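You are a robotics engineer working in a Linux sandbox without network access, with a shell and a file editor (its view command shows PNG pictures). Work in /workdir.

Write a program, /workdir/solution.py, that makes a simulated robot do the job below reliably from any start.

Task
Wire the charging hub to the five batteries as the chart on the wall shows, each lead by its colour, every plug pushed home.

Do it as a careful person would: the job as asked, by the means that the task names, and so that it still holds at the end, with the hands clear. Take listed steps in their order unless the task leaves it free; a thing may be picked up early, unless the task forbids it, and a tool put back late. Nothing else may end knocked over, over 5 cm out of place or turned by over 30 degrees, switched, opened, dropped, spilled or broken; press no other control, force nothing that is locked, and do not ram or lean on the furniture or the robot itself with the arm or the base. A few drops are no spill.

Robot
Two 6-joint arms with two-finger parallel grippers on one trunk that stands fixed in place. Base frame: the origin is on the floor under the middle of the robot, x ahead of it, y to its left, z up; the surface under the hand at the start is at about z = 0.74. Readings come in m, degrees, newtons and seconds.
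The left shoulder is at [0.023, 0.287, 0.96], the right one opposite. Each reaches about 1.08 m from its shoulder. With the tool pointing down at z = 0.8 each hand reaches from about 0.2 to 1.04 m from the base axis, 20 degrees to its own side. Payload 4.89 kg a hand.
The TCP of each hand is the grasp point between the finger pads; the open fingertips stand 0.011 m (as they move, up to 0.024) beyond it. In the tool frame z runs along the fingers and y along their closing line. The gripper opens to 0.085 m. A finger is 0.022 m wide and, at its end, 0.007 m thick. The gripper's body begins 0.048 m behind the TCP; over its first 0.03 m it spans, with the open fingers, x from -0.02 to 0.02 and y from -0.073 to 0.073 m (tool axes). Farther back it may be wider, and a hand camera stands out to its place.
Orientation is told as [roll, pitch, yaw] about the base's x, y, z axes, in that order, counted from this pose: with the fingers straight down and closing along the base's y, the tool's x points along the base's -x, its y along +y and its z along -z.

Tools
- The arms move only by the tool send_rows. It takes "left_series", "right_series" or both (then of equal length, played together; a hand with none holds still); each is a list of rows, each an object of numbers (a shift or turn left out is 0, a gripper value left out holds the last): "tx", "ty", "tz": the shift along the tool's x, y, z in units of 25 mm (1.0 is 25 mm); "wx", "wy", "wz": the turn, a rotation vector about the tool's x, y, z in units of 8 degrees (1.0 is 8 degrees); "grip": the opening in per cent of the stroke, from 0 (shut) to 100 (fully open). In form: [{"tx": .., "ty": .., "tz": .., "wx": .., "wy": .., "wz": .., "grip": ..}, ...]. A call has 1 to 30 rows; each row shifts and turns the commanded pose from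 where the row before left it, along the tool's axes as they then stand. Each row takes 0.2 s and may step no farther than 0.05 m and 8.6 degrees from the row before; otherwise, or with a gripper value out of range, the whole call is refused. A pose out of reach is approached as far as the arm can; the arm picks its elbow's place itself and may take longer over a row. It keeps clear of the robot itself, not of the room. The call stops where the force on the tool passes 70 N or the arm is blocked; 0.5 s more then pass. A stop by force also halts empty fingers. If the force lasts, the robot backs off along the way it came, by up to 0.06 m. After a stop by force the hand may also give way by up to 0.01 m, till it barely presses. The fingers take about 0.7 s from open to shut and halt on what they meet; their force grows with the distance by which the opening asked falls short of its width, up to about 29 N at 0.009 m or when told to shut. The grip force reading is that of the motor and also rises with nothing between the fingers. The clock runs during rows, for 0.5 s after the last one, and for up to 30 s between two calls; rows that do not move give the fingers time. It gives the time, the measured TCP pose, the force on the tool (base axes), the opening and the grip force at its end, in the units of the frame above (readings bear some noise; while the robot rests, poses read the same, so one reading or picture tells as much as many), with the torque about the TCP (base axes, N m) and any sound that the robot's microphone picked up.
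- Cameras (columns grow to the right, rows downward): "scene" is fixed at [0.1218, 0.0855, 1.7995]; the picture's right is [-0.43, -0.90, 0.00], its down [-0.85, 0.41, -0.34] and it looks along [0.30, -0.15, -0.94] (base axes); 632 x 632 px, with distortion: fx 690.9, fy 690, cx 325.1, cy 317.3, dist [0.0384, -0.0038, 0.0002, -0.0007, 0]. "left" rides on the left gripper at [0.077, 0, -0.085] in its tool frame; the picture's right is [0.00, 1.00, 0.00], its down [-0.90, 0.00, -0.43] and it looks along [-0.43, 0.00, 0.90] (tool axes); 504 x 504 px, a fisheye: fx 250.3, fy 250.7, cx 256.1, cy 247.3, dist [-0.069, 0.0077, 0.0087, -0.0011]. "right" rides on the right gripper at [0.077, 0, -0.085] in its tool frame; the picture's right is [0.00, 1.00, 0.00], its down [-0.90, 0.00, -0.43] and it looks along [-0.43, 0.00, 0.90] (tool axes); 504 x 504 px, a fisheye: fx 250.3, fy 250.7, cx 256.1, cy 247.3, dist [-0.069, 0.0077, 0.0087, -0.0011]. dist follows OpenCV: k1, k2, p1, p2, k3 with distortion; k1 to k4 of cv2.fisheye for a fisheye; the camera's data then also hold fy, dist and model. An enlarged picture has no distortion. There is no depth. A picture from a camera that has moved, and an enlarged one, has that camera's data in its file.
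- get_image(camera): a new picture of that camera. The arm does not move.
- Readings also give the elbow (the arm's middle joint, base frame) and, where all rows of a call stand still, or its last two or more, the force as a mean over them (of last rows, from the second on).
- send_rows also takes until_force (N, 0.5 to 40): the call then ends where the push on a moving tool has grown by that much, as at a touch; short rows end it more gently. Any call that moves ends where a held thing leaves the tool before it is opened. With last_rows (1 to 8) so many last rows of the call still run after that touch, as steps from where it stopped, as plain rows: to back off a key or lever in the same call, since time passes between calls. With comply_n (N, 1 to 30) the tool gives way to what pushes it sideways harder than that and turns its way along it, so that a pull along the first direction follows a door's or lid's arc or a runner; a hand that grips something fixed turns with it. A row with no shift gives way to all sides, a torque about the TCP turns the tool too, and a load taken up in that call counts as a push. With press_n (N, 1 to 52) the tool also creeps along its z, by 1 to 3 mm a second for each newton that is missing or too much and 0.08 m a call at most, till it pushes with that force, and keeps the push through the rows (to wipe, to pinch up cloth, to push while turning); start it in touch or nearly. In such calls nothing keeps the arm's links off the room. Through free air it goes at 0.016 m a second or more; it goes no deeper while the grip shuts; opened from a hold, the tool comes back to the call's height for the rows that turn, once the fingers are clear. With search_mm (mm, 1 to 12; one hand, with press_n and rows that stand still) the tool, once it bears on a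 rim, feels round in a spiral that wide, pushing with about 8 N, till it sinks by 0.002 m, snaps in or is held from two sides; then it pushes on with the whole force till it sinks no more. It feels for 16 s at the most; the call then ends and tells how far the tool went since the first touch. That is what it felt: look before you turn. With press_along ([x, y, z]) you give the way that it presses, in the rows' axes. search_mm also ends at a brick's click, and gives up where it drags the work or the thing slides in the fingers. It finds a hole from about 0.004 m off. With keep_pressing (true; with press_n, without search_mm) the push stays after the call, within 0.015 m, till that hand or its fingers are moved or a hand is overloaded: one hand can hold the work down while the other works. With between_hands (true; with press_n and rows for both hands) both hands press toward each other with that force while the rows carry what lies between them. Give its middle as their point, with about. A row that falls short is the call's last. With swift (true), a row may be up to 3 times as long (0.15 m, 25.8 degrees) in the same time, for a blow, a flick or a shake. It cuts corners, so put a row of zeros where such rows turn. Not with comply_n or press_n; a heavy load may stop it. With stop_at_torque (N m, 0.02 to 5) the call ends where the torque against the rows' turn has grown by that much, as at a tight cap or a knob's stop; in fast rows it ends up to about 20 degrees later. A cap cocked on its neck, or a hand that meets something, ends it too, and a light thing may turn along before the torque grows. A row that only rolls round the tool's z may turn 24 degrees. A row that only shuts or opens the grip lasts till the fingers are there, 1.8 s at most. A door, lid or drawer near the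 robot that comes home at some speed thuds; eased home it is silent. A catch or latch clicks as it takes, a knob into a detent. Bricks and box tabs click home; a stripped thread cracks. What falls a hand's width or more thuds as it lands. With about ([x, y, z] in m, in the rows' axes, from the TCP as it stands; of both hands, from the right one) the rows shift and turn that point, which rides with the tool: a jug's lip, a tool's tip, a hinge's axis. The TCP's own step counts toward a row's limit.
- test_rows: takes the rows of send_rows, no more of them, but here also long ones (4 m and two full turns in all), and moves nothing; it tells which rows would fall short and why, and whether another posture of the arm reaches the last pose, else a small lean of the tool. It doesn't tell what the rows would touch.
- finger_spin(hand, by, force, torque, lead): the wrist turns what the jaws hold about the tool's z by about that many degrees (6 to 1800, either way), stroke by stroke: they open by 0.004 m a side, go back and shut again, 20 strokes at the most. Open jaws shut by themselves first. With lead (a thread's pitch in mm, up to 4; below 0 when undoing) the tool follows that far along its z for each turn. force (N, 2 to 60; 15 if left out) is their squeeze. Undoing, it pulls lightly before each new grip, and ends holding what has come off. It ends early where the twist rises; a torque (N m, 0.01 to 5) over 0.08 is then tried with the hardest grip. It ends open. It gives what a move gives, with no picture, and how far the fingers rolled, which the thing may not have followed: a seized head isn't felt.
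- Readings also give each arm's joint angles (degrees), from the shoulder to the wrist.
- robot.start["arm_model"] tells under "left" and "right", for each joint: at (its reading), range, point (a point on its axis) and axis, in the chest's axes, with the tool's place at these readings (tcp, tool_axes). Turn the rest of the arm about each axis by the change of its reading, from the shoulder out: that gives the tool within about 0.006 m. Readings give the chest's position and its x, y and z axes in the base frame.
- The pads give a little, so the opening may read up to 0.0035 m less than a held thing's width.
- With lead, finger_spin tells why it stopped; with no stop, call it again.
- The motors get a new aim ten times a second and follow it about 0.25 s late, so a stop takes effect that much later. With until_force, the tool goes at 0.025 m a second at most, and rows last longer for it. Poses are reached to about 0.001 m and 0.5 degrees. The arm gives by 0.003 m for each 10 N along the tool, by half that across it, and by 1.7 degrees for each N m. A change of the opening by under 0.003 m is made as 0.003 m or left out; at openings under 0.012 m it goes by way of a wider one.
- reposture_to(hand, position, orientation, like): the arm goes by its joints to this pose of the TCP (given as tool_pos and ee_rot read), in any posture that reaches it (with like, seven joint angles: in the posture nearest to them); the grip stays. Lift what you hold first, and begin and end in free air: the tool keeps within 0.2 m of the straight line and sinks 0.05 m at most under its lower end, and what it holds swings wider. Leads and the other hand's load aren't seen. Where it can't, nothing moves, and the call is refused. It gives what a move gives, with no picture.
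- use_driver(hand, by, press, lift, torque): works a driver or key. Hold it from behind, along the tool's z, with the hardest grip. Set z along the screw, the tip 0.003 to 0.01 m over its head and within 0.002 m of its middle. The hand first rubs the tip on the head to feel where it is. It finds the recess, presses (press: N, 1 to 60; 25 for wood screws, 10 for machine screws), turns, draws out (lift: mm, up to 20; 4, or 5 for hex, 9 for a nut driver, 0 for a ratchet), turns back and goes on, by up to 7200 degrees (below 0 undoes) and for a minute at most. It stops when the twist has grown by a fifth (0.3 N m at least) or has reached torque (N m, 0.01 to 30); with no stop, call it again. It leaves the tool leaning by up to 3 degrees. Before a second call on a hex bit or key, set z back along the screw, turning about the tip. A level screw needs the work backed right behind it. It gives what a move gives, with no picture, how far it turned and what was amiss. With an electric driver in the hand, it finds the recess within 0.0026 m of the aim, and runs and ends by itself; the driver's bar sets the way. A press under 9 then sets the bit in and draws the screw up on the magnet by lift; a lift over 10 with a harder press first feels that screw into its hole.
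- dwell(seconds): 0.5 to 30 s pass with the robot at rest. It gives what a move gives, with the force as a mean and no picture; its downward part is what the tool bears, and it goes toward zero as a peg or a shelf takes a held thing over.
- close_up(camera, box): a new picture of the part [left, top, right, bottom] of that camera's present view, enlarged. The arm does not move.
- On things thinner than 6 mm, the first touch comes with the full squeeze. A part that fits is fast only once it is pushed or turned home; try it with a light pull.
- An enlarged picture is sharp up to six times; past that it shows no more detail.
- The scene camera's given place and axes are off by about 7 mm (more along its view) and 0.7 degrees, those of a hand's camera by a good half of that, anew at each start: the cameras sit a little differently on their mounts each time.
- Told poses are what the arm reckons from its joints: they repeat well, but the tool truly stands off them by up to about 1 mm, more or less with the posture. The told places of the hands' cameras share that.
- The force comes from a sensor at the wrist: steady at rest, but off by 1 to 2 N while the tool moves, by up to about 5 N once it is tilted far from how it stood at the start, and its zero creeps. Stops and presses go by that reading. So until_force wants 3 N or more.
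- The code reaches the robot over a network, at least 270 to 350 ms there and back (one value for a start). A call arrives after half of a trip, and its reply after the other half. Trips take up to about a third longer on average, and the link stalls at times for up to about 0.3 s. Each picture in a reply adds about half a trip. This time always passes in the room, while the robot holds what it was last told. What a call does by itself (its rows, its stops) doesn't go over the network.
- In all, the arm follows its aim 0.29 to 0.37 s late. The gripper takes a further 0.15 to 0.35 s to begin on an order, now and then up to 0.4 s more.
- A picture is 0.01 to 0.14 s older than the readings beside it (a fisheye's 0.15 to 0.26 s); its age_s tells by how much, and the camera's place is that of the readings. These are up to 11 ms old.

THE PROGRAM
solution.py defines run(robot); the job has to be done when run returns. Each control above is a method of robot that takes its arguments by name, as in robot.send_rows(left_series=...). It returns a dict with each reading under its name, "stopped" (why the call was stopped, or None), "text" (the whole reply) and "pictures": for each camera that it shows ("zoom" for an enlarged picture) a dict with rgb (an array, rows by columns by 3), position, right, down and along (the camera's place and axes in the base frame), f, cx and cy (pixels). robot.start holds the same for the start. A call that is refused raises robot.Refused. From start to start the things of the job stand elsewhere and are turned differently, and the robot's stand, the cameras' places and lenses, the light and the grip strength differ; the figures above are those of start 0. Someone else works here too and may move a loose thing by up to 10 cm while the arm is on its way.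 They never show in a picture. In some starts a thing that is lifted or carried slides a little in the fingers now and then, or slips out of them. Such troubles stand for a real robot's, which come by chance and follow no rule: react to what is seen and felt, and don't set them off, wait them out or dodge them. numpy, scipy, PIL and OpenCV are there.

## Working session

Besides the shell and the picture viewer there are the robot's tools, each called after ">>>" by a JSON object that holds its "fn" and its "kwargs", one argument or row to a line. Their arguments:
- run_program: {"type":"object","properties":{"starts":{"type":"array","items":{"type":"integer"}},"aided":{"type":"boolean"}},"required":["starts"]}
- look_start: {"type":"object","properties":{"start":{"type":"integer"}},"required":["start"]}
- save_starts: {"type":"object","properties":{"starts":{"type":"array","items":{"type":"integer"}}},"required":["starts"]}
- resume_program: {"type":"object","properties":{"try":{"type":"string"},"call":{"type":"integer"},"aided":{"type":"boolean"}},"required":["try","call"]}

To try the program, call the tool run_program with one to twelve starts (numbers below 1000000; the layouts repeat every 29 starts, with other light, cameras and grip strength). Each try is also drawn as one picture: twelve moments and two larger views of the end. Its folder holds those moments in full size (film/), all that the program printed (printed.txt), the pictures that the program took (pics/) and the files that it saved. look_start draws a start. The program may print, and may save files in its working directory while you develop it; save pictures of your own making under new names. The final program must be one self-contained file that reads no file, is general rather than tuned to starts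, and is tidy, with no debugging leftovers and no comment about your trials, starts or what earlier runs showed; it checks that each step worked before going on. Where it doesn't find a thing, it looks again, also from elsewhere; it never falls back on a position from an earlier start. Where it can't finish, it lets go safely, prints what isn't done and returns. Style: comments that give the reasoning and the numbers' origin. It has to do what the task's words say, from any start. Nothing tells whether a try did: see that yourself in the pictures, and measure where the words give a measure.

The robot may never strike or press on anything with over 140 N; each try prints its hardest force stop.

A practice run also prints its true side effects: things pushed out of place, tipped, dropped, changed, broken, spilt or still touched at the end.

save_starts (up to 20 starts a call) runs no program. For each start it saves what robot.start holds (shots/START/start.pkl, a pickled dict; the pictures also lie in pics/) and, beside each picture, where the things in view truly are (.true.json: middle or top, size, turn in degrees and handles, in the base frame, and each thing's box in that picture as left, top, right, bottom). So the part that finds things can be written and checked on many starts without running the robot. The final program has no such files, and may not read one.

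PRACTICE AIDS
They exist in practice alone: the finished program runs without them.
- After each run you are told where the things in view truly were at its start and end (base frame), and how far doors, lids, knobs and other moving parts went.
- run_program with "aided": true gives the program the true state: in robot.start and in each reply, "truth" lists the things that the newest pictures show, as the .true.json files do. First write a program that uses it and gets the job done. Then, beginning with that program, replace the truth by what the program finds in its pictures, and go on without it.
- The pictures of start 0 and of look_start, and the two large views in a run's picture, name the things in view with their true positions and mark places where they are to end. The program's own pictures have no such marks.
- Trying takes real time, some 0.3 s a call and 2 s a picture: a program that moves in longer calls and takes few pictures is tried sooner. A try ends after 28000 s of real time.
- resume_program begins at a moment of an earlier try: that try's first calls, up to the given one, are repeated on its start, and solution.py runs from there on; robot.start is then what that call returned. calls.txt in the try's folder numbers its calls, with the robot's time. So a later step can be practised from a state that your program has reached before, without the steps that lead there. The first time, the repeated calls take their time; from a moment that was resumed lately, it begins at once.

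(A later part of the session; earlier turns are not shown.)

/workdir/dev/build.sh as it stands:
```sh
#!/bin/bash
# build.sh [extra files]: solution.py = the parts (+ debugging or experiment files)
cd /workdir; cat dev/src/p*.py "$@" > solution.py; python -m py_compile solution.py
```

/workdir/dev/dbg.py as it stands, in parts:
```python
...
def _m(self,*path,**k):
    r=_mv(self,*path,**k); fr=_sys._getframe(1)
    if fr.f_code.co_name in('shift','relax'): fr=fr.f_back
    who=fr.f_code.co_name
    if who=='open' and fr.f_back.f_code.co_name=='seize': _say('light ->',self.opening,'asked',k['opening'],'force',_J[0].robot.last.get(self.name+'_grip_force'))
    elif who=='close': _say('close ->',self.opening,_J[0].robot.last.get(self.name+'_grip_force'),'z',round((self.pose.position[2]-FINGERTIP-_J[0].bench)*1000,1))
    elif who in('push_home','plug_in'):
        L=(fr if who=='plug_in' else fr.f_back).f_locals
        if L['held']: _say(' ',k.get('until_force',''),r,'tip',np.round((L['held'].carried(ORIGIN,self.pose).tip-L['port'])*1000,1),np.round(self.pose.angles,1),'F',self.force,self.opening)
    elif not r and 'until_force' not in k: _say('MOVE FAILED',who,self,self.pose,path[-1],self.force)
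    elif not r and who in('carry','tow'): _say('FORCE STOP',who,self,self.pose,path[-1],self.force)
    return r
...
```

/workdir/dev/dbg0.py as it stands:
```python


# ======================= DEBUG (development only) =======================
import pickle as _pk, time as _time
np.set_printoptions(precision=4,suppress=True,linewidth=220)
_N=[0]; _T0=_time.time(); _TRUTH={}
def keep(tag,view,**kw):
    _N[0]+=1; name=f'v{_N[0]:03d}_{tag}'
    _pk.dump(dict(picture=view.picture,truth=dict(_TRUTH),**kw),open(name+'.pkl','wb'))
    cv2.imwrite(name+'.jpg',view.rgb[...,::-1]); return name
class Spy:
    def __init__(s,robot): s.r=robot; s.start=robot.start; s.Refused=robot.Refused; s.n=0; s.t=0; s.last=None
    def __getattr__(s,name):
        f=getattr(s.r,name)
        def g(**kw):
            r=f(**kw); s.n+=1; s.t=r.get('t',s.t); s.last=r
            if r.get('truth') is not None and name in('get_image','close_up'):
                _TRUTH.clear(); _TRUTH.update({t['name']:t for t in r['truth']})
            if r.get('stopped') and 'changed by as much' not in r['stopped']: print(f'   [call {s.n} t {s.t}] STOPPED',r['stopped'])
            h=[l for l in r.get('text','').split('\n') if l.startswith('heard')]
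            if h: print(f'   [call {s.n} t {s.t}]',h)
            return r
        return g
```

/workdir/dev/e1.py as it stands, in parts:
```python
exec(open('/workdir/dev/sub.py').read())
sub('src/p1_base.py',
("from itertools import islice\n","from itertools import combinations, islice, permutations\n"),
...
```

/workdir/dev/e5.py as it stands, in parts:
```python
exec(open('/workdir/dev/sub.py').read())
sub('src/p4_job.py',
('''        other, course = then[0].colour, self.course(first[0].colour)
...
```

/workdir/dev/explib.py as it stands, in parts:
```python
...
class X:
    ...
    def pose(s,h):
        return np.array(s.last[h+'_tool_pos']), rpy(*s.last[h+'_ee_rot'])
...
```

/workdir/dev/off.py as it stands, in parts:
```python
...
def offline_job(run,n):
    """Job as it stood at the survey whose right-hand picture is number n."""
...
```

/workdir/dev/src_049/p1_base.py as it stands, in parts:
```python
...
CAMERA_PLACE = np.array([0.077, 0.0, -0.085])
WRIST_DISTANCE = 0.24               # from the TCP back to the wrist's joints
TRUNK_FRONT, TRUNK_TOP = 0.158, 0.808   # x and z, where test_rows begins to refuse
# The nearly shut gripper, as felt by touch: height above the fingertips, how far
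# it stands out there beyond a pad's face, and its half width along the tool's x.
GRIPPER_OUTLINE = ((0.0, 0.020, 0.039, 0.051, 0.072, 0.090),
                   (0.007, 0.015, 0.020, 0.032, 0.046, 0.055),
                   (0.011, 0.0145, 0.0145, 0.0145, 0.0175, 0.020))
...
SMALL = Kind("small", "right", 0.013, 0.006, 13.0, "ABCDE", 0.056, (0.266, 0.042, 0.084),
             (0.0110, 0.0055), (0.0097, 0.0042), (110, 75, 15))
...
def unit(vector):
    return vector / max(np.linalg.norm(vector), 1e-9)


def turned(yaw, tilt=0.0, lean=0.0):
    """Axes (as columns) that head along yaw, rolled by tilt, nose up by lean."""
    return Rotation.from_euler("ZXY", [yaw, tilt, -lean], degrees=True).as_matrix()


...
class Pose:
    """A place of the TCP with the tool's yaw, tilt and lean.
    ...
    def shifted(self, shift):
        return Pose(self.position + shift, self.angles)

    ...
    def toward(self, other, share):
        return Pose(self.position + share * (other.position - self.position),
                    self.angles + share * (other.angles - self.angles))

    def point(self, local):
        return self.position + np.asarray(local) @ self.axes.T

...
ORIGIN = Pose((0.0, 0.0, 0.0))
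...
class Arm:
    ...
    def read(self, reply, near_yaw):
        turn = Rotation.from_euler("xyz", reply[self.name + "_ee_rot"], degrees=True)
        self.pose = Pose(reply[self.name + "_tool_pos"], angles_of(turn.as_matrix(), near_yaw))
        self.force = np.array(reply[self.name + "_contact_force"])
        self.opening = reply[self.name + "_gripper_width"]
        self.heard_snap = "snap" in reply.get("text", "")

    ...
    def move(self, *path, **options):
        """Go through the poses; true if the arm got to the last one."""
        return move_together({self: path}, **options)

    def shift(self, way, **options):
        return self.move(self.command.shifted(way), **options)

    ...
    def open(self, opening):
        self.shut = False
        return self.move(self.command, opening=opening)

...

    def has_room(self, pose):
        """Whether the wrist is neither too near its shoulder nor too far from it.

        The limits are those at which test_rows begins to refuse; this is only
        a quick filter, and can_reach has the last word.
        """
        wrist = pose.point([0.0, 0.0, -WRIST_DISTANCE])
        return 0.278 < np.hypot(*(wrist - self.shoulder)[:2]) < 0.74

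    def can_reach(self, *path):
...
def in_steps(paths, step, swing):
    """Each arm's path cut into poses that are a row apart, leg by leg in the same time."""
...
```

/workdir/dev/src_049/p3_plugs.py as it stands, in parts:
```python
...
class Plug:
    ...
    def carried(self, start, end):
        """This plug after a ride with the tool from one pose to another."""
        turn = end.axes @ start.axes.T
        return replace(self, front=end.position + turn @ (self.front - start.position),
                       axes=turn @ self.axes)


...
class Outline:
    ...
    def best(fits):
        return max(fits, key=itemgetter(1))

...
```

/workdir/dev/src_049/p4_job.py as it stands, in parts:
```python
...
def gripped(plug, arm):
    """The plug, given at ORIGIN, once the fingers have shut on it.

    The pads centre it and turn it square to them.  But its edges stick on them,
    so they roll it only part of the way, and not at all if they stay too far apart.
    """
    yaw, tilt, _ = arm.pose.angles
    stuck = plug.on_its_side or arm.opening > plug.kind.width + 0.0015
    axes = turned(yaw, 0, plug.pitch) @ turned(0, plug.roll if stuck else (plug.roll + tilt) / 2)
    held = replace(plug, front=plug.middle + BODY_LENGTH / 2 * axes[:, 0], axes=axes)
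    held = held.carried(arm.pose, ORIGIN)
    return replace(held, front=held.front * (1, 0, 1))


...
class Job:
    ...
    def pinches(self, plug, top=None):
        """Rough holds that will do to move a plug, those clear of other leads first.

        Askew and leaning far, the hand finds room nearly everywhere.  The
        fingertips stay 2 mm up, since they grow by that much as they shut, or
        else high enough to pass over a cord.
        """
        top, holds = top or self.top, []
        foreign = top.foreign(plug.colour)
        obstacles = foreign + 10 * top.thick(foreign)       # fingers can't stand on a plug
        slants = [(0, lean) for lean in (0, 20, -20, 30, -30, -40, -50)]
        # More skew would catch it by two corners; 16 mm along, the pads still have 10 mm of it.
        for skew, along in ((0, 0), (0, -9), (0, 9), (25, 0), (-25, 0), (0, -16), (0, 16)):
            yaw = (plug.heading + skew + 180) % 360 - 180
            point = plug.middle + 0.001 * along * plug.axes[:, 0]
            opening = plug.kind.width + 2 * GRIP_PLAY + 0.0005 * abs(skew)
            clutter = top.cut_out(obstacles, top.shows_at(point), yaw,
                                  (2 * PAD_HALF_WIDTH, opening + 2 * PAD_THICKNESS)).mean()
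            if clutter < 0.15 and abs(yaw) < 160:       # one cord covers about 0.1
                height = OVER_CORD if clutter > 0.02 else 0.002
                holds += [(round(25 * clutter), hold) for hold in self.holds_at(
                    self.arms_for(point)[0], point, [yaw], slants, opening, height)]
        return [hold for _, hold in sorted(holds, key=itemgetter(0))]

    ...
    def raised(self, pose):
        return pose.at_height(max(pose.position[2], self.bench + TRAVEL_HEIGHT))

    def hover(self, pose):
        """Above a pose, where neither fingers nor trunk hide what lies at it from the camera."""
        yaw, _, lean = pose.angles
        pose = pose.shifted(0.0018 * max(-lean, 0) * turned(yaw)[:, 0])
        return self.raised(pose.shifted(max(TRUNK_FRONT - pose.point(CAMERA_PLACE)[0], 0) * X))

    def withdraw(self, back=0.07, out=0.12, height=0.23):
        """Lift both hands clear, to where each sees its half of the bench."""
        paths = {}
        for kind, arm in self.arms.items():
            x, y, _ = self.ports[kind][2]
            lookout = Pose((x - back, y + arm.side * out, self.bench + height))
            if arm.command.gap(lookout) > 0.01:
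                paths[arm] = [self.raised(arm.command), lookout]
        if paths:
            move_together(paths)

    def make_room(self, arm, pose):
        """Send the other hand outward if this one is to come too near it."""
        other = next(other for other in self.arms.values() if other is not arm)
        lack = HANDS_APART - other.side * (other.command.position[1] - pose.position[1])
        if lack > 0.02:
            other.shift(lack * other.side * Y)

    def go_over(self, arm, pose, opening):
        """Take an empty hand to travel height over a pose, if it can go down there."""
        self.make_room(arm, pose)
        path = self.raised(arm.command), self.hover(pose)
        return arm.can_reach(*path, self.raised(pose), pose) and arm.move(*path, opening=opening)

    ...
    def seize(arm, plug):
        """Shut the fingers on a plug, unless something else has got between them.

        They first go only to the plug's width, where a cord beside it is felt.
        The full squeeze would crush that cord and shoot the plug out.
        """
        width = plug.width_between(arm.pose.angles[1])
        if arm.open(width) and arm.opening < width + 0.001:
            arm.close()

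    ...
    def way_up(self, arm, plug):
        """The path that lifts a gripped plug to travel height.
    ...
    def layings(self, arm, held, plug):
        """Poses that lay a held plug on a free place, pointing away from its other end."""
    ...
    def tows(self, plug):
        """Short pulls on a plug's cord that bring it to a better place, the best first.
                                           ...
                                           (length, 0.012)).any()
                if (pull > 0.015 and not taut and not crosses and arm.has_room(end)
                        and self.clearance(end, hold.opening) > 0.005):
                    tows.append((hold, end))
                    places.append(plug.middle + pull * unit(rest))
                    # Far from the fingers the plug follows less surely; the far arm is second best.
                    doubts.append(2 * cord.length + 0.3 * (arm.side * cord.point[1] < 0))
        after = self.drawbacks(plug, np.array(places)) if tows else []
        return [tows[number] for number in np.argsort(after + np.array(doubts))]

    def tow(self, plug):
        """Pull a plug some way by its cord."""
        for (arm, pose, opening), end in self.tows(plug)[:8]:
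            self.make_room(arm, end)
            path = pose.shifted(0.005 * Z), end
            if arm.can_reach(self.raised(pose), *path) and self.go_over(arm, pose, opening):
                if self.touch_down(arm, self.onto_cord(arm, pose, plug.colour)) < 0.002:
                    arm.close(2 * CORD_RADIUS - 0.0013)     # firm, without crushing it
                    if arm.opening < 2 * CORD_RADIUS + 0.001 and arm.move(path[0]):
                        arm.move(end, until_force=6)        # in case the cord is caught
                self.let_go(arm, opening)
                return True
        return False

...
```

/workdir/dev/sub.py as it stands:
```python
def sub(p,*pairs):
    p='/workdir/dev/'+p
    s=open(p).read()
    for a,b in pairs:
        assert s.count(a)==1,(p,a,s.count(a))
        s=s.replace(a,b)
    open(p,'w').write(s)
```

```bash
cd /workdir/dev; cat > /tmp/e.py <<'E'
exec(open('/workdir/dev/sub.py').read())
sub('src/p1_base.py',
('''WRIST_DISTANCE = 0.24               # from the TCP back to the wrist's joints
TRUNK_FRONT, TRUNK_TOP = 0.158, 0.808   # x and z, where test_rows begins to refuse
''','''WRIST_DISTANCE = 0.24               # from the TCP back to the wrist's joints
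# Where test_rows begins to refuse: the wrist's distance from the shoulder's upright
# axis, and x and z of the trunk.
WRIST_NEAREST, WRIST_FARTHEST = 0.278, 0.74
TRUNK_FRONT, TRUNK_TOP = 0.158, 0.808
'''),
('''    def has_room(self, pose):
        """Whether the wrist is neither too near its shoulder nor too far from it.

        The limits are those at which test_rows begins to refuse; this is only
        a quick filter, and can_reach has the last word.
        """
        wrist = pose.point([0.0, 0.0, -WRIST_DISTANCE])
        return 0.278 < np.hypot(*(wrist - self.shoulder)[:2]) < 0.74
''','''    def to_wrist(self, pose):
        """The level way from the shoulder to the wrist."""
        return (pose.point(-WRIST_DISTANCE * Z) - self.shoulder) * (1, 1, 0)

    def has_room(self, pose):
        """A quick filter for poses within reach; can_reach has the last word."""
        return WRIST_NEAREST < np.linalg.norm(self.to_wrist(pose)) < WRIST_FARTHEST

    def off_shoulder(self, pose):
        """The pose, set outward till the wrist has 25 mm to spare at the shoulder."""
        out = self.to_wrist(pose)
        return pose.shifted(max(WRIST_NEAREST + 0.025 - np.linalg.norm(out), 0) * unit(out))

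    def detour(self, start, goal):
        """Two poses between two others, by which the wrist gets round the shoulder."""
        return [self.off_shoulder(start.toward(goal, share)) for share in (1 / 3, 2 / 3)]
'''))
sub('src/p4_job.py',
('''    yaw, tilt, _ = arm.pose.angles
    stuck =''','''    yaw, tilt, _ = arm.pose.angles
    if turned(yaw)[:, 0] @ plug.axes[:, 0] < 0:     # the hand has it the other way round
        yaw, tilt = yaw + 180, -tilt
    stuck ='''),
('''        Askew and leaning far, the hand finds room nearly everywhere.  The
        fingertips stay 2 mm up, since they grow by that much as they shut, or
        else high enough to pass over a cord.
''','''        Askew, leaning far or the other way round, the hand finds room nearly
        everywhere.  The fingertips stay 2 mm up, since they grow by that much as
        they shut, or else high enough to pass over a cord.
'''),
('''        for skew, along in ((0, 0), (0, -9), (0, 9), (25, 0), (-25, 0), (0, -16), (0, 16)):
            yaw = (plug.heading + skew + 180) % 360 - 180
''','''        offsets = (0, 0), (0, -9), (0, 9), (25, 0), (-25, 0), (0, -16), (0, 16)
        for (skew, along), turn in product(offsets, (0, 180)):
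            yaw = (plug.heading + skew + turn + 180) % 360 - 180
'''),
('''    def withdraw(self, back''','''    def across(self, arm, goal):
        """The path from where a hand is, up to travel height and on to a pose."""
        start = self.raised(arm.command)
        return start, *arm.detour(start, goal), goal

    def withdraw(self, back'''),
('''paths[arm] = [self.raised(arm.command), lookout]''','''paths[arm] = self.across(arm, lookout)'''),
('''            other.shift(lack * other.side * Y)
''','''            goal = other.off_shoulder(other.command.shifted(lack * other.side * Y))
            other.move(*other.detour(other.command, goal), goal)
'''),
('''        path = self.raised(arm.command), self.hover(pose)
''','''        path = self.across(arm, self.hover(pose))
'''),
('''        return [tows[number] for number in np.argsort(after + np.array(doubts))]
''','''        best = {}
        for number in np.argsort(after + np.array(doubts)):
            best.setdefault(*tows[number])      # one pull for each hold is enough
        return list(best.items())
'''),
('''self.tows(plug)[:8]''','''self.tows(plug)[:12]'''))
E
python /tmp/e.py; cd /workdir; awk 'length>100' dev/src/*.py; dev/build.sh dev/dbg0.py dev/dbg.py; cat > /tmp/a.py <<'E'
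exec(open('/workdir/dev/off.py').read())
import time
for n in (54,76):
    j,loose=offline_job('049_start143',n)
    p=[q for q in loose if q.key==('blue',SMALL)][0]
    t=time.time(); H=j.pinches(p); print(n,len(H),time.time()-t)
    for h in H[:6]: print('  ',h.pose.position,h.pose.angles,np.linalg.norm(h.arm.to_wrist(h.pose)))
    h=H[0]; arm=h.arm; arm.pose=arm.command=h.pose; arm.opening=0.0128
    held=gripped(p,arm); print(held.front,held.heading,held.pitch,held.roll, held.carried(ORIGIN,h.pose).middle,p.middle)
    print([ (q.position,q.angles) for q in j.way_up(arm,p)])
    for q in islice(j.layings(arm,held,p),8): print('   lay',q.position,q.angles,held.carried(ORIGIN,q).middle,round(held.carried(ORIGIN,q).heading),round(held.carried(ORIGIN,q).pitch))
    arm.pose=arm.command=Pose((0.4,-0.4,1)); T=j.tows(p); print([(h.arm.name,round(h.pose.position[1],2)) for h,e in T])
arm=j.arms[SMALL]; arm.command=Pose((0.2289,-0.4476,0.8677),(-112.2,0.2,29.4))
x,y,_=j.ports[SMALL][2]; look=Pose((x-0.07,y-0.12,0.97))
print([round(np.linalg.norm(arm.to_wrist(q)),3) for q in in_steps({arm:j.across(arm,look)},0.045,7)[arm]])
print([round(np.linalg.norm(arm.to_wrist(q)),3) for q in in_steps({arm:[look]},0.045,7)[arm]])
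E
python /tmp/a.py; cat dev/mkresume.sh
```

```text
54 4 0.07918834686279297
   [ 0.2229 -0.3481  0.7683] [-115.    0.   30.] 0.2796723211696654
   [ 0.2229 -0.3481  0.7683] [ 65.   0. -30.] 0.2796723211696654
   [ 0.2242 -0.3453  0.7675] [ 65.   0. -40.] 0.3140147624705686
   [ 0.2258 -0.342   0.7659] [ 65.   0. -50.] 0.34506560378116374
[ 0.0078 -0.     -0.0302] 3.386634734625411e-15 -30.00000000000001 1.8072243776953525e-15 [ 0.22   -0.3544  0.746 ] [ 0.22   -0.3544  0.746 ]
[(array([ 0.2271, -0.3241,  0.7857]), array([-115.,    0.,   30.])), (array([ 0.2271, -0.3241,  0.7857]), array([-115.,    0.,   30.])), (array([ 0.2271, -0.2891,  0.865 ]), array([-115.,    0.,   30.]))]
   lay [ 0.312  -0.3428  0.7668] [-90.   0.  30.] [ 0.312  -0.3496  0.7445] -90 0
   lay [ 0.312  -0.3278  0.7668] [-90.   0.  30.] [ 0.312  -0.3346  0.7445] -90 0
   lay [ 0.297  -0.2378  0.7668] [-90.   0.  30.] [ 0.297  -0.2446  0.7445] -90 0
   lay [ 0.282  -0.2228  0.7668] [-90.   0.  30.] [ 0.282  -0.2296  0.7445] -90 0
   lay [ 0.357  -0.2678  0.7668] [-90.   0.  30.] [ 0.357  -0.2746  0.7445] -90 0
   lay [ 0.327  -0.3578  0.7668] [-90.   0.  30.] [ 0.327  -0.3646  0.7445] -90 0
   lay [ 0.327  -0.3428  0.7668] [-90.   0.  30.] [ 0.327  -0.3496  0.7445] -90 0
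   lay [ 0.282  -0.2378  0.7668] [-90.   0.  30.] [ 0.282  -0.2446  0.7445] -90 0
[('left', np.float64(-0.29)), ('left', np.float64(-0.28)), ('left', np.float64(-0.25))]
76 2 0.07413959503173828
   [ 0.2252 -0.3571  0.7675] [ 65.   0. -40.] 0.30682615345030595
   [ 0.2267 -0.3538  0.7659] [ 65.   0. -50.] 0.3375274268068913
[-0.0054  0.     -0.0325] -179.99999999999997 -40.00000000000001 1.915753076188549e-14 [ 0.221  -0.3661  0.746 ] [ 0.221  -0.3661  0.746 ]
[(array([ 0.2306, -0.3304,  0.7828]), array([ 65.,   0., -40.])), (array([ 0.2306, -0.3304,  0.7828]), array([ 65.,   0., -40.])), (array([ 0.2306, -0.2954,  0.865 ]), array([ 65.,   0., -40.]))]
   lay [ 0.3141 -0.3398  0.766 ] [ 78.3226  -0.     -40.    ] [ 0.312  -0.3496  0.7445] -102 0
   lay [ 0.3287 -0.3548  0.766 ] [ 80.5584  -0.     -40.    ] [ 0.327  -0.3646  0.7445] -99 0
   lay [ 0.3141 -0.3248  0.766 ] [ 77.9158  -0.     -40.    ] [ 0.312  -0.3346  0.7445] -102 0
   lay [ 0.3287 -0.3398  0.766 ] [ 80.2376  -0.     -40.    ] [ 0.327  -0.3496  0.7445] -100 0
   lay [ 0.3433 -0.3547  0.766 ] [ 82.4338  -0.     -40.    ] [ 0.342  -0.3646  0.7445] -98 0
   lay [ 0.3589 -0.1448  0.766 ] [ 79.4103   0.     -40.    ] [ 0.357  -0.1546  0.7445] -101 0
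   lay [ 0.2856 -0.2203  0.766 ] [ 69.1106   0.     -40.    ] [ 0.282  -0.2296  0.7445] -111 0
   lay [ 0.359  -0.1298  0.766 ] [ 78.7163  -0.     -40.    ] [ 0.357  -0.1396  0.7445] -101 0
[('left', np.float64(-0.29)), ('left', np.float64(-0.28)), ('left', np.float64(-0.23))]
[np.float64(0.228), np.float64(0.239), np.float64(0.25), np.float64(0.262), np.float64(0.275), np.float64(0.288), np.float64(0.303), np.float64(0.298), np.float64(0.296), np.float64(0.295), np.float64(0.296), np.float64(0.298), np.float64(0.303), np.float64(0.302), np.float64(0.303), np.float64(0.305), np.float64(0.307), np.float64(0.311), np.float64(0.314)]
[np.float64(0.223), np.float64(0.218), np.float64(0.214), np.float64(0.211), np.float64(0.208), np.float64(0.208), np.float64(0.208), np.float64(0.211), np.float64(0.216), np.float64(0.223), np.float64(0.232), np.float64(0.243), np.float64(0.255), np.float64(0.269), np.float64(0.283), np.float64(0.299), np.float64(0.314)]
#!/bin/bash
# mkresume.sh run n start "only list"
sed "s/__ARGS__/('$1',$2,$3)/; s/__ONLY__/'$4'.split()/" /workdir/dev/resume_tpl.py > /workdir/dev/resume.py
/workdir/dev/build.sh dev/dbg0.py dev/dbg.py dev/resume.py
```

```bash
cd /workdir; cat dev/resume_tpl.py; dev/mkresume.sh 049_start143 76 27 ""
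```

```text
# ---- resume hook
_run2=run
def run(robot):
    import glob
    RUN,N,START=__ARGS__
    dl,dr=[_pk.load(open(glob.glob(f'/workdir/runs/{RUN}/v{n:03d}_look_*.pkl')[0],'rb')) for n in (N-1,N)]
    st=dict(_pk.load(open(f'/workdir/shots/{START}/start.pkl','rb')))
    r=robot.dwell(seconds=0.5); st.update({k:v for k,v in r.items() if k!='pictures'})
    st['pictures']={c:robot.get_image(camera=c)['pictures'][c] for c in('left','right')}
    class R:
        start=st; Refused=robot.Refused
        def __getattr__(s,n): return getattr(robot,n)
    KN={k.name:k for k in KINDS}
    def fp(j):
        j.ports={KN[k]:p for k,p in dl['ports'].items()}; j.middle=np.mean([p[2] for p in j.ports.values()],axis=0); j.bench=j.middle[2]-PORT_HEIGHT
        j.chart={(c,KN[k]):n for (c,k),n in dl['chart'].items()}; j.plugged={(c,KN[k]) for c,k in dl['home']}
        for arm,d in zip(j.arms.values(),(dl,dr)): arm.mount_error=d['err']; arm.bench_chroma=d['chroma']
    Job.find_ports=fp; Job.learn_colours=Job.find_chart=lambda j:None
    ONLY=__ONLY__
    if ONLY:
        lp=Job.loose_plugs
        def lp2(j):
            l=[p for p in lp(j) if p.colour[0]+p.kind.name[0].upper() in ONLY]
            if not l: raise GiveUp('experiment over')
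            return l
        Job.loose_plugs=lp2
    _run2(R())
```

>>> {"fn": "resume_program", "kwargs": {
  "try": "049_start143",
  "call": 313,
  "aided": true
}}

```text
start 143: the program ran to its end; ended at 660 s after 69 calls; force stops 0; side effects: none; picture: runs/050_start143/film.png
truly, at the start (base frame, m): red lead middle [0.421, 0.058, 0.742]; red wide plug middle [0.43, 0.332, 0.744], turned -2.0 degrees; red small plug middle [0.426, -0.215, 0.744], turned -172.0 degrees; blue lead middle [0.219, -0.081, 0.742]; blue wide plug middle [0.219, 0.194, 0.744], turned 0.0 degrees; blue small plug middle [0.219, -0.354, 0.744], turned -180.0 degrees; yellow lead middle [0.393, -0.028, 0.742]; yellow wide plug middle [0.361, 0.245, 0.744], turned 7.0 degrees; yellow small plug middle [0.425, -0.299, 0.744], turned -173.0 degrees; green lead middle [0.312, -0.176, 0.742]; green wide plug middle [0.291, 0.098, 0.744], turned 4.0 degrees; green small plug middle [0.333, -0.449, 0.744], turned -176.0 degrees; orange lead middle [0.263, 0.034, 0.742]; orange wide plug middle [0.277, 0.308, 0.744], turned -3.0 degrees; orange small plug middle [0.249, -0.239, 0.744], turned 177.0 degrees
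truly, at the end (base frame, m): red lead middle [0.333, -0.068, 0.752]; red wide plug middle [0.426, 0.121, 0.776], turned -90.0 degrees; red small plug middle [0.425, -0.265, 0.776], turned -90.0 degrees; blue lead middle [0.292, -0.031, 0.756]; blue wide plug middle [0.426, 0.083, 0.776], turned -90.0 degrees; blue small plug middle [0.425, -0.153, 0.776], turned -90.0 degrees; yellow lead middle [0.34, -0.166, 0.753]; yellow wide plug middle [0.426, 0.045, 0.776], turned -90.0 degrees; yellow small plug middle [0.425, -0.377, 0.776], turned -90.0 degrees; green lead middle [0.291, -0.1, 0.754]; green wide plug middle [0.426, 0.007, 0.776], turned -90.0 degrees; green small plug middle [0.425, -0.209, 0.776], turned -90.0 degrees; orange lead middle [0.3, -0.181, 0.755]; orange wide plug middle [0.427, -0.031, 0.776], turned -90.0 degrees; orange small plug middle [0.425, -0.321, 0.776], turned -90.0 degrees
home 10 steps 2 drags 0 tows 1 putdowns 0 asides 0 snaps 1 pops 0 failedmoves 0 real 1383
   [call 14 t 570.9] STOPPED stopped in row 1 (right hand): the held thing left the tool; the commanded pose is now the measured one
```

```bash
cd /workdir; sed -E 's/ +/ /g; s/0000//g; s/\[ /[/g' runs/050_start143/log.txt | grep -v check_port | cut -c1-260 | head -70
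```

```text
 7 552.3 survey v006 real 1168 bS(-221,-366,-90) 
 7 552.3 next_lead -> (<blue small [221. -366.2 746. ] a[-90. 0. -0.]>)
 7 552.3 move_aside <blue small [221. -366.2 746. ] a[-90. 0. -0.]>
 10 561.1 loose v007_examine <blue small [220.4 -366.3 744.5] a[-89.5 -0.9 1. ]> 0.8000 err [0.4 0.7 0.5] true yaw -89. tilt 90 (0.7400, 0.7490)
 13 568.4 touch_down -> -0.0003 right <[225.1 -356. 767.5] [65.5 0. -40. ]>
 [call 14 t 570.9] STOPPED stopped in row 1 (right hand): the held thing left the tool; the commanded pose is now the measured one
 14 570.9 light -> 0.0224 asked 0.0132 force 0.4000
 16 574.4 move_aside -> False
 16 574.4 drag_out <blue small [221. -366.2 746. ] a[-90. 0. -0.]>
 16 574.4 drag_out -> False
 16 574.4 tow <blue small [221. -366.2 746. ] a[-90. 0. -0.]>
 18 576.9 NO REACH left <[221. -233.2 768. ] [-90. 0. 0.]> (row 4, 5, 6 (row 4: the arm would meet the other arm; short by 0.085 m and 15.0 degrees; no clear posture reaches the last pose from here; it does wit)
 25 589.7 touch_down -> 0.0001 right <[263.4 -60. 764. ] [66. 0. 0.]>
 26 591.5 close -> 0.0027 25.9000 z 0.1000
 30 598.3 tow -> True
 33 602.0 survey v010 real 1261 bS(-221,-337,-93) 
 33 602.0 next_lead -> (<blue small [221.5 -336.9 746. ] a[-93. 0. -0.]>)
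 33 602.0 pick_up (<blue small [221.5 -336.9 746. ] a[-93. 0. -0.]>)
 36 608.6 loose v011_examine <blue small [220.9 -338.2 744.4] a[-93.3 -0.5 0.2]> 0.8600 err [1.1 -0.2 0.4] true yaw -93. tilt 90 (0.7400, 0.7490)
 39 615.1 touch_down -> -0.0003 right <[225.1 -325.5 768.5] [-93.3 -8. 27. ]>
 40 616.7 light -> 0.0136 asked 0.0141 force 0.
 41 618.4 close -> 0.0136 22.5000 z 4.4000
 42 620.4 pick_up -> ((right, <blue small [0.8 0. -27.5] a[-0. 3.8 -26.7]>, <blue small [220.9 -338.2 744.4] a[-93.3 -0.5 0.2]>))
 42 620.4 plug_in right <blue small [0.8 0. -27.5] a[-0. 3.8 -26.7]>
 45 627.1 carry -> True <[396.7 -151.2 795.7] [-0.1 -3.8 26.6]>
 46 627.1 fit v012_measure_hold <blue small [410.2 -153.3 771.2] a[0.6 1.6 -0.4]> 0.8300 moved [0.1 0.3 -0.1] err [0.2 -0.4 -0.8] true yaw 1. tilt 90 (0.7670, 0.7760)
 46 627.1 port [0. -0.3 -0.08]
 47 629.1 True tip [-6.2 0.6 0. ] [-0.7 -5.3 27.1] F [1.6 -3.1 0.1] 0.0136
 48 630.4 True tip [-2.7 -0.4 0.1] [-0.7 -5.3 27. ] F [1.7 -2.8 0.6] 0.0136
 49 633.1 12 False tip [1.8 -0.2 -0.3] [-0.5 -5.3 26.5] F [3.1 -2.3 0.1] 0.0132
 [call 50 t 637.1] ['heard: snap']
 50 637.1 31 True tip [11.6 0.1 -0.6] [-0.7 -5.3 25.9] F [-20. 0.8 3.6] 0.0132
 51 638.3 True tip [11.6 0.2 -0.6] [-0.6 -5.3 25.9] F [1. -1.4 0.2] 0.0132
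 53 642.4 plug_in -> True
 53 642.4 inspect
 65 647.3 inspect -> True
```

```bash
cd /workdir; for f in runs/0[345]*/log.txt; do sed -E 's/ +/ /g; s/0000//g; s/\[ /[/g' $f | grep -B3 -A3 -E "STOPPED" | grep -B4 -A2 "light ->" | grep -B3 -A3 "STOPPED" | grep -E "loose|touch_down|STOPPED|light|close" | cut -c1-130 | sed "s|^|$(echo $f | cut -c6-17) |"; done | head -80; cat > /tmp/d.py <<'E'
import re,glob,numpy as np
for f in sorted(glob.glob('runs/0[345]*/log.txt')):
    T=re.sub(' +',' ',open(f).read()).replace('[ ','[').split('\n'); cur=None
    for l in T:
        if ' move_aside <' in l: cur={}
        if cur is None: continue
        m=re.search(r'loose v\S+ <(\w+ \w+) \[.*?\] a\[(.*?)\]',l)
        if m and 'td' not in cur: cur['p']=np.array(m[2].split(),float); cur['n']=m[1]
        m=re.search(r'touch_down -> (\S+) \w+ <\[.*?\] \[(.*?)\]',l)
        if m and 'td' not in cur: cur['td']=np.array(m[2].split(),float)
        m=re.search(r'light -> (\S+) asked (\S+)',l)
        if m: cur['l']=(m[1],m[2])
        m=re.search(r'close -> (\S+)',l)
        if m: cur['c']=m[1]
        if 'STOPPED' in l: cur['stop']=cur.get('stop',0)+1
        if 'move_aside ->' in l:
            if 'td' in cur and 'p' in cur:
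                sk=(cur['td'][0]-cur['p'][0]+90)%180-90
                if abs(sk)>10: print(f[5:17],cur['n'],round(sk),cur['td'][2],'roll',cur['p'][1],cur.get('l'),cur.get('c'),cur.get('stop'),l.split()[-1])
            cur=None
E
python /tmp/d.py
```

```text
030_start17/  144 245.2 loose v042_examine <red wide [332.3 344.1 744.4] a[88.1 0. 0.3]> 0.9000 err [-0.7 1.6 0.4] true yaw 88. tilt 90 (0.7400
030_start17/  147 251.4 touch_down -> -0.0002 left <[332.1 338.1 764. ] [88.1 0. 0. ]>
030_start17/  [call 148 t 253.6] STOPPED stopped in row 1 (left hand): the held thing left the tool; the commanded pose is now the measured one
030_start17/  148 253.6 light -> 0.0168 asked 0.0170 force 0.9000
030_start17/  149 255.2 close -> 0.0168 28.5000 z 0.
030_start18/  89 136.6 loose v036_examine <yellow wide [396.1 262.4 744.9] a[81.3 -0.3 -1.1]> 0.7000 err [-0. 0.9 0.9] true yaw 81. tilt 90 (0.
030_start18/  92 143.4 touch_down -> 0.0001 left <[393.4 258.5 768.9] [56.3 0. 20. ]>
030_start18/  [call 93 t 146.2] STOPPED stopped in row 1 (left hand): the held thing left the tool; the commanded pose is now the measured one
030_start18/  93 146.2 light -> 0.0175 asked 0.0170 force 1.1000
030_start18/  94 148.4 close -> 0.0168 32.6000 z 5.
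030_start19/  373 599.2 loose v106_examine <green small [337.3 -224.4 746.5] a[16.5 40.7 -0.1]> 0.8700 err [-0.7 1. -1.5] true yaw 17. tilt 90 
030_start19/  376 605.3 touch_down -> -0.0001 right <[337.3 -224.4 766.3] [16.5 0. 0. ]>
030_start19/  [call 377 t 607.6] STOPPED stopped in row 1 (right hand): the held thing left the tool; the commanded pose is now the measured on
030_start19/  377 607.6 light -> 0.0241 asked 0.0143 force 0.1000
030_start21/  280 457.0 loose v077_examine <green small [326.2 -368.6 744.7] a[-89.5 -0.4 1.2]> 0.7800 err [1.2 1.4 0.7] true yaw -89. tilt 90 
030_start21/  283 463.2 touch_down -> -0.0003 right <[328.2 -364.3 768.6] [-114.5 0. 20. ]>
030_start21/  [call 284 t 465.4] STOPPED stopped in row 1 (right hand): the held thing left the tool; the commanded pose is now the measured on
030_start21/  284 465.4 light -> 0.0147 asked 0.0130 force 4.2000
030_start26/  141 230.1 touch_down -> 0.0037 right <[294.5 -257.1 763.9] [-85.1 0. 0. ]>
030_start26/  143 232.8 light -> 0.0129 asked 0.0130 force 0.3000
030_start26/  144 234.8 close -> 0.0129 31.3000 z 4.
030_start26/  [call 145 t 236.5] STOPPED stopped in row 3 (right hand): the held thing left the tool; the commanded pose is now the measured on
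032_start19/  174 293.0 touch_down -> -0.0004 right <[486.4 -264.3 766.3] [-89.8 7.2 0. ]>
032_start19/  175 294.5 light -> 0.0137 asked 0.0135 force 0.4000
032_start19/  176 296.0 close -> 0.0133 38.8000 z 1.8000
032_start19/  [call 177 t 298.2] STOPPED stopped in row 7 (right hand): the held thing left the tool; the commanded pose is now the measured on
033_start11/  235 379.7 touch_down -> -0.0006 right <[261.9 -333.6 768.7] [-86. -8. 27.]>
033_start11/  236 381.2 light -> 0.0141 asked 0.0136 force 0.1000
033_start11/  237 382.7 close -> 0.0137 31.5000 z 4.2000
033_start11/  [call 238 t 384.3] STOPPED stopped in row 4 (right hand): the held thing left the tool; the commanded pose is now the measured on
033_start26/  262 448.6 loose v069_examine <orange small [380.3 -344.4 746.7] a[0.3 37.4 -1.5]> 0.8700 err [0.3 -0.4 -2.3] true yaw -1. tilt 89
033_start26/  265 455.2 touch_down -> 0.0002 right <[374.3 -344.4 764. ] [0.3 0. 0. ]>
033_start26/  [call 266 t 457.2] STOPPED stopped in row 1 (right hand): the held thing left the tool; the commanded pose is now the measured on
033_start26/  266 457.2 light -> 0.0165 asked 0.0143 force 1.4000
033_start26/  [call 268 t 461.1] STOPPED stopped in row 1 (right hand): the held thing left the tool; the commanded pose is now the measured on
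033_start26/  268 461.1 light -> 0.0155 asked 0.0143 force 2.2000
033_start26/  276 470.2 loose v072_examine <orange small [380.5 -344.2 746.8] a[0.2 37.6 -1.5]> 0.8800 err [0.5 -0.2 -2.2] true yaw -1. tilt 89
033_start26/  279 476.5 touch_down -> -0.0002 right <[371.5 -344.2 766. ] [0.2 0. 0. ]>
033_start26/  [call 280 t 478.4] STOPPED stopped in row 1 (right hand): the held thing left the tool; the commanded pose is now the measured on
033_start26/  280 478.4 light -> 0.0155 asked 0.0143 force 13.9000
033_start26/  285 483.0 loose v073_examine <orange small [380.4 -344.4 746.7] a[0.1 38.8 -1.4]> 0.8700 err [0.4 -0.4 -2.2] true yaw -1. tilt 89
033_start26/  288 489.8 touch_down -> 0.0002 right <[374.5 -344.4 764. ] [0.1 0. 0. ]>
033_start26/  289 491.4 light -> 0.0155 asked 0.0143 force 7.9000
033_start26/  [call 291 t 495.4] STOPPED stopped in row 1 (right hand): the held thing left the tool; the commanded pose is now the measured on
033_start26/  291 495.4 light -> 0.0195 asked 0.0143 force 2.
033_start26/  299 504.4 loose v076_examine <orange small [379.4 -344.2 747.1] a[-0.2 38. -2.4]> 0.8700 err [0.4 -0.2 -1.8] true yaw -1. tilt 89
033_start26/  302 511.2 touch_down -> 0. right <[370.4 -344.2 766. ] [-0.2 0. 0. ]>
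033_start26/  [call 303 t 513.3] STOPPED stopped in row 1 (right hand): the held thing left the tool; the commanded pose is now the measured on
033_start26/  303 513.3 light -> 0.0158 asked 0.0143 force 14.7000
033_start26/  308 517.9 loose v077_examine <orange small [379.3 -345. 746.8] a[-0.6 38.8 -1.5]> 0.8700 err [0.3 0. -2.2] true yaw -2. tilt 89 (
033_start26/  311 524.5 touch_down -> 0.0003 right <[373.3 -344.9 764. ] [-0.6 0. 0. ]>
033_start26/  312 526.1 light -> 0.0155 asked 0.0143 force 2.9000
033_start26/  [call 314 t 530.0] STOPPED stopped in row 1 (right hand): the held thing left the tool; the commanded pose is now the measured on
033_start26/  314 530.0 light -> 0.0155 asked 0.0143 force 3.9000
033_start26/  322 538.8 loose v080_examine <orange small [378.9 -345.3 746.8] a[-0.2 39.2 -1.4]> 0.8700 err [-0.1 -0.3 -2.2] true yaw -1. tilt 
033_start26/  325 545.5 touch_down -> -0.0002 right <[369.9 -345.3 766. ] [-0.2 0. 0. ]>
033_start26/  [call 326 t 547.7] STOPPED stopped in row 1 (right hand): the held thing left the tool; the commanded pose is now the measured on
033_start26/  326 547.7 light -> 0.0155 asked 0.0143 force 3.9000
033_start26/  331 553.2 loose v081_examine <orange small [379. -345.8 746.8] a[-0.4 38.4 -1.8]> 0.8700 err [-0. 0.2 -2.2] true yaw -1. tilt 89 
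033_start26/  334 559.9 touch_down -> 0.0002 right <[373. -345.8 764. ] [-0.4 0. 0. ]>
033_start26/  335 561.3 light -> 0.0155 asked 0.0143 force 7.9000
033_start26/  [call 337 t 565.5] STOPPED stopped in row 1 (right hand): the held thing left the tool; the commanded pose is now the measured on
033_start26/  337 565.5 light -> 0.0155 asked 0.0143 force 2.3000
033_start26/  345 574.9 loose v084_examine <orange small [378.1 -346.3 746.7] a[0.1 39.1 -0.9]> 0.8800 err [0.1 -0.3 -2.3] true yaw -1. tilt 89
033_start26/  348 581.8 touch_down -> -0.0002 right <[369.1 -346.3 766. ] [0.1 0. 0. ]>
033_start26/  [call 349 t 583.7] STOPPED stopped in row 1 (right hand): the held thing left the tool; the commanded pose is now the measured on
033_start26/  349 583.7 light -> 0.0195 asked 0.0143 force 2.
033_start26/  377 623.9 loose v089_examine <orange small [377.7 -346.9 746.5] a[0.2 39.1 -0.6]> 0.8700 err [-0.3 0.1 -2.5] true yaw 0. tilt 89 
033_start26/  380 630.5 touch_down -> 0.0001 right <[371.7 -347. 764. ] [0.2 0. 0. ]>
033_start26/  381 632.1 light -> 0.0155 asked 0.0143 force 2.6000
033_start26/  [call 383 t 636.2] STOPPED stopped in row 1 (right hand): the held thing left the tool; the commanded pose is now the measured on
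033_start26/  383 636.2 light -> 0.0155 asked 0.0143 force 2.9000
033_start26/  391 645.4 loose v092_examine <orange small [377.6 -347.4 746.5] a[-0.1 39.5 -0.5]> 0.8800 err [0.6 -0.4 -2.5] true yaw -1. tilt 8
033_start26/  394 652.0 touch_down -> -0.0007 right <[368.6 -347.4 766. ] [-0.1 0. 0. ]>
033_start26/  [call 395 t 654.2] STOPPED stopped in row 1 (right hand): the held thing left the tool; the commanded pose is now the measured on
033_start26/  395 654.2 light -> 0.0155 asked 0.0143 force 9.7000
033_start26/  400 658.7 loose v093_examine <orange small [377.7 -347.9 746.5] a[-0.2 39.2 -0.6]> 0.8700 err [0.7 -0.9 -2.5] true yaw -1. tilt 8
033_start26/  403 665.3 touch_down -> 0.0002 right <[371.7 -347.9 764. ] [-0.2 0. 0. ]>
033_start26/  404 666.9 light -> 0.0155 asked 0.0143 force 2.9000
033_start26/  [call 406 t 671.0] STOPPED stopped in row 1 (right hand): the held thing left the tool; the commanded pose is now the measured on
030_start16/ yellow small -25 -40.0 roll 0.0 ('0.0135', '0.0130') 0.0132 None True
030_start18/ yellow wide -25 20.0 roll -0.3 ('0.0175', '0.0170') 0.0168 1 True
030_start21/ green small -25 20.0 roll -0.4 ('0.0147', '0.0130') None 1 False
030_start21/ orange small 25 0.0 roll 0.8 ('0.0136', '0.0130') 0.0129 None True
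030_start24/ yellow wide 25 -50.0 roll -0.0 ('0.0185', '0.0170') None None False
033_start26/ yellow small 25 0.0 roll 0.3 ('0.0132', '0.0130') 0.0129 None True
033_start26/ yellow small -25 0.0 roll -0.8 ('0.0132', '0.0131') 0.0132 None True
033_start3/l blue small 25 -50.0 roll -0.4 ('0.0137', '0.0131') 0.0130 1 True
033_start8/l red small 25 30.0 roll 61.0 ('0.0141', '0.0139') 0.0090 None True
034_start10/ orange small 25 -40.0 roll 0.5 ('0.0132', '0.0131') 0.0132 None True
034_start23/ blue small 25 -50.0 roll -0.2 ('0.0132', '0.0130') 0.0132 None True
034_start27/ blue small -25 30.0 roll -0.4 ('0.0179', '0.0130') None 1 False
042_start34/ red wide 25 -40.0 roll -0.0 ('0.0183', '0.0170') None 1 False
042_start37/ orange small 25 0.0 roll -0.1 ('0.0143', '0.0130') None 1 False
042_start45/ yellow small -25 -30.0 roll -0.3 ('0.0140', '0.0130') None 1 False
042_start48/ orange small 25 0.0 roll 0.0 ('0.0129', '0.0130') 0.0129 None True
042_start52/ red wide 25 -30.0 roll 0.4 ('0.0204', '0.0171') None 1 False
042_start52/ green wide 25 0.0 roll 0.0 ('0.0168', '0.0170') 0.0168 None True
042_start52/ blue small 25 -50.0 roll -0.2 ('0.0127', '0.0130') 0.0127 None True
042_start57/ red small 25 0.0 roll 0.5 ('0.0127', '0.0131') 0.0127 None True
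043_start61/ blue small 25 -50.0 roll -0.4 ('0.0219', '0.0130') None 1 False
043_start85/ blue small -25 30.0 roll -0.2 ('0.0131', '0.0130') 0.0129 None True
045_start106 orange small 25 0.0 roll 0.5 ('0.0133', '0.0130') 0.0133 None True
045_start110 red wide 25 -30.0 roll 0.3 ('0.0200', '0.0170') None 1 False
045_start110 blue small 25 -50.0 roll -0.4 ('0.0220', '0.0130') None 1 False
045_start92/ yellow small -25 -30.0 roll -0.1 ('0.0133', '0.0130') 0.0133 None True
045_start95/ orange small 25 0.0 roll 0.0 ('0.0132', '0.0130') 0.0127 None True
049_start119 blue small 25 -50.0 roll -0.2 ('0.0132', '0.0130') 0.0132 None True
049_start124 orange small 25 0.0 roll 0.7 ('0.0132', '0.0131') 0.0128 None True
049_start126 orange small 25 -40.0 roll 0.6 ('0.0148', '0.0131') None 1 False
049_start139 red wide 25 -30.0 roll 0.4 ('0.0259', '0.0171') None 1 False
049_start139 blue small 25 -50.0 roll -0.2 ('0.0131', '0.0130') None 1 False
049_start143 blue small -25 30.0 roll -0.3 ('0.0140', '0.0130') None 1 False
050_start143 blue small -25 -40.0 roll -0.9 ('0.0224', '0.0132') None 1 False
```

```bash
cd /workdir/dev; cat > /tmp/e.py <<'E'
exec(open('/workdir/dev/sub.py').read())
sub('src/p4_job.py',
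('''        The full squeeze would crush that cord and shoot the plug out.
        """
''','''        The full squeeze would crush that cord and shoot the plug out.  A plug that
        turns between the pads loses touch for a moment, which ends the call early.
        """
'''),
('''        if arm.open(width) and arm.opening < width + 0.001:''','''        if any(arm.open(width) for _ in range(3)) and arm.opening < width + 0.001:'''))
E
python /tmp/e.py; sed -i "s/if who=='open' and fr.f_back.f_code.co_name=='seize'/if who=='open' and fr.f_back.f_code.co_name in('seize','<genexpr>')/" dbg.py; cd /workdir; awk 'length>100' dev/src/*.py; dev/build.sh dev/dbg0.py dev/dbg.py
```

```text
(no output)
```

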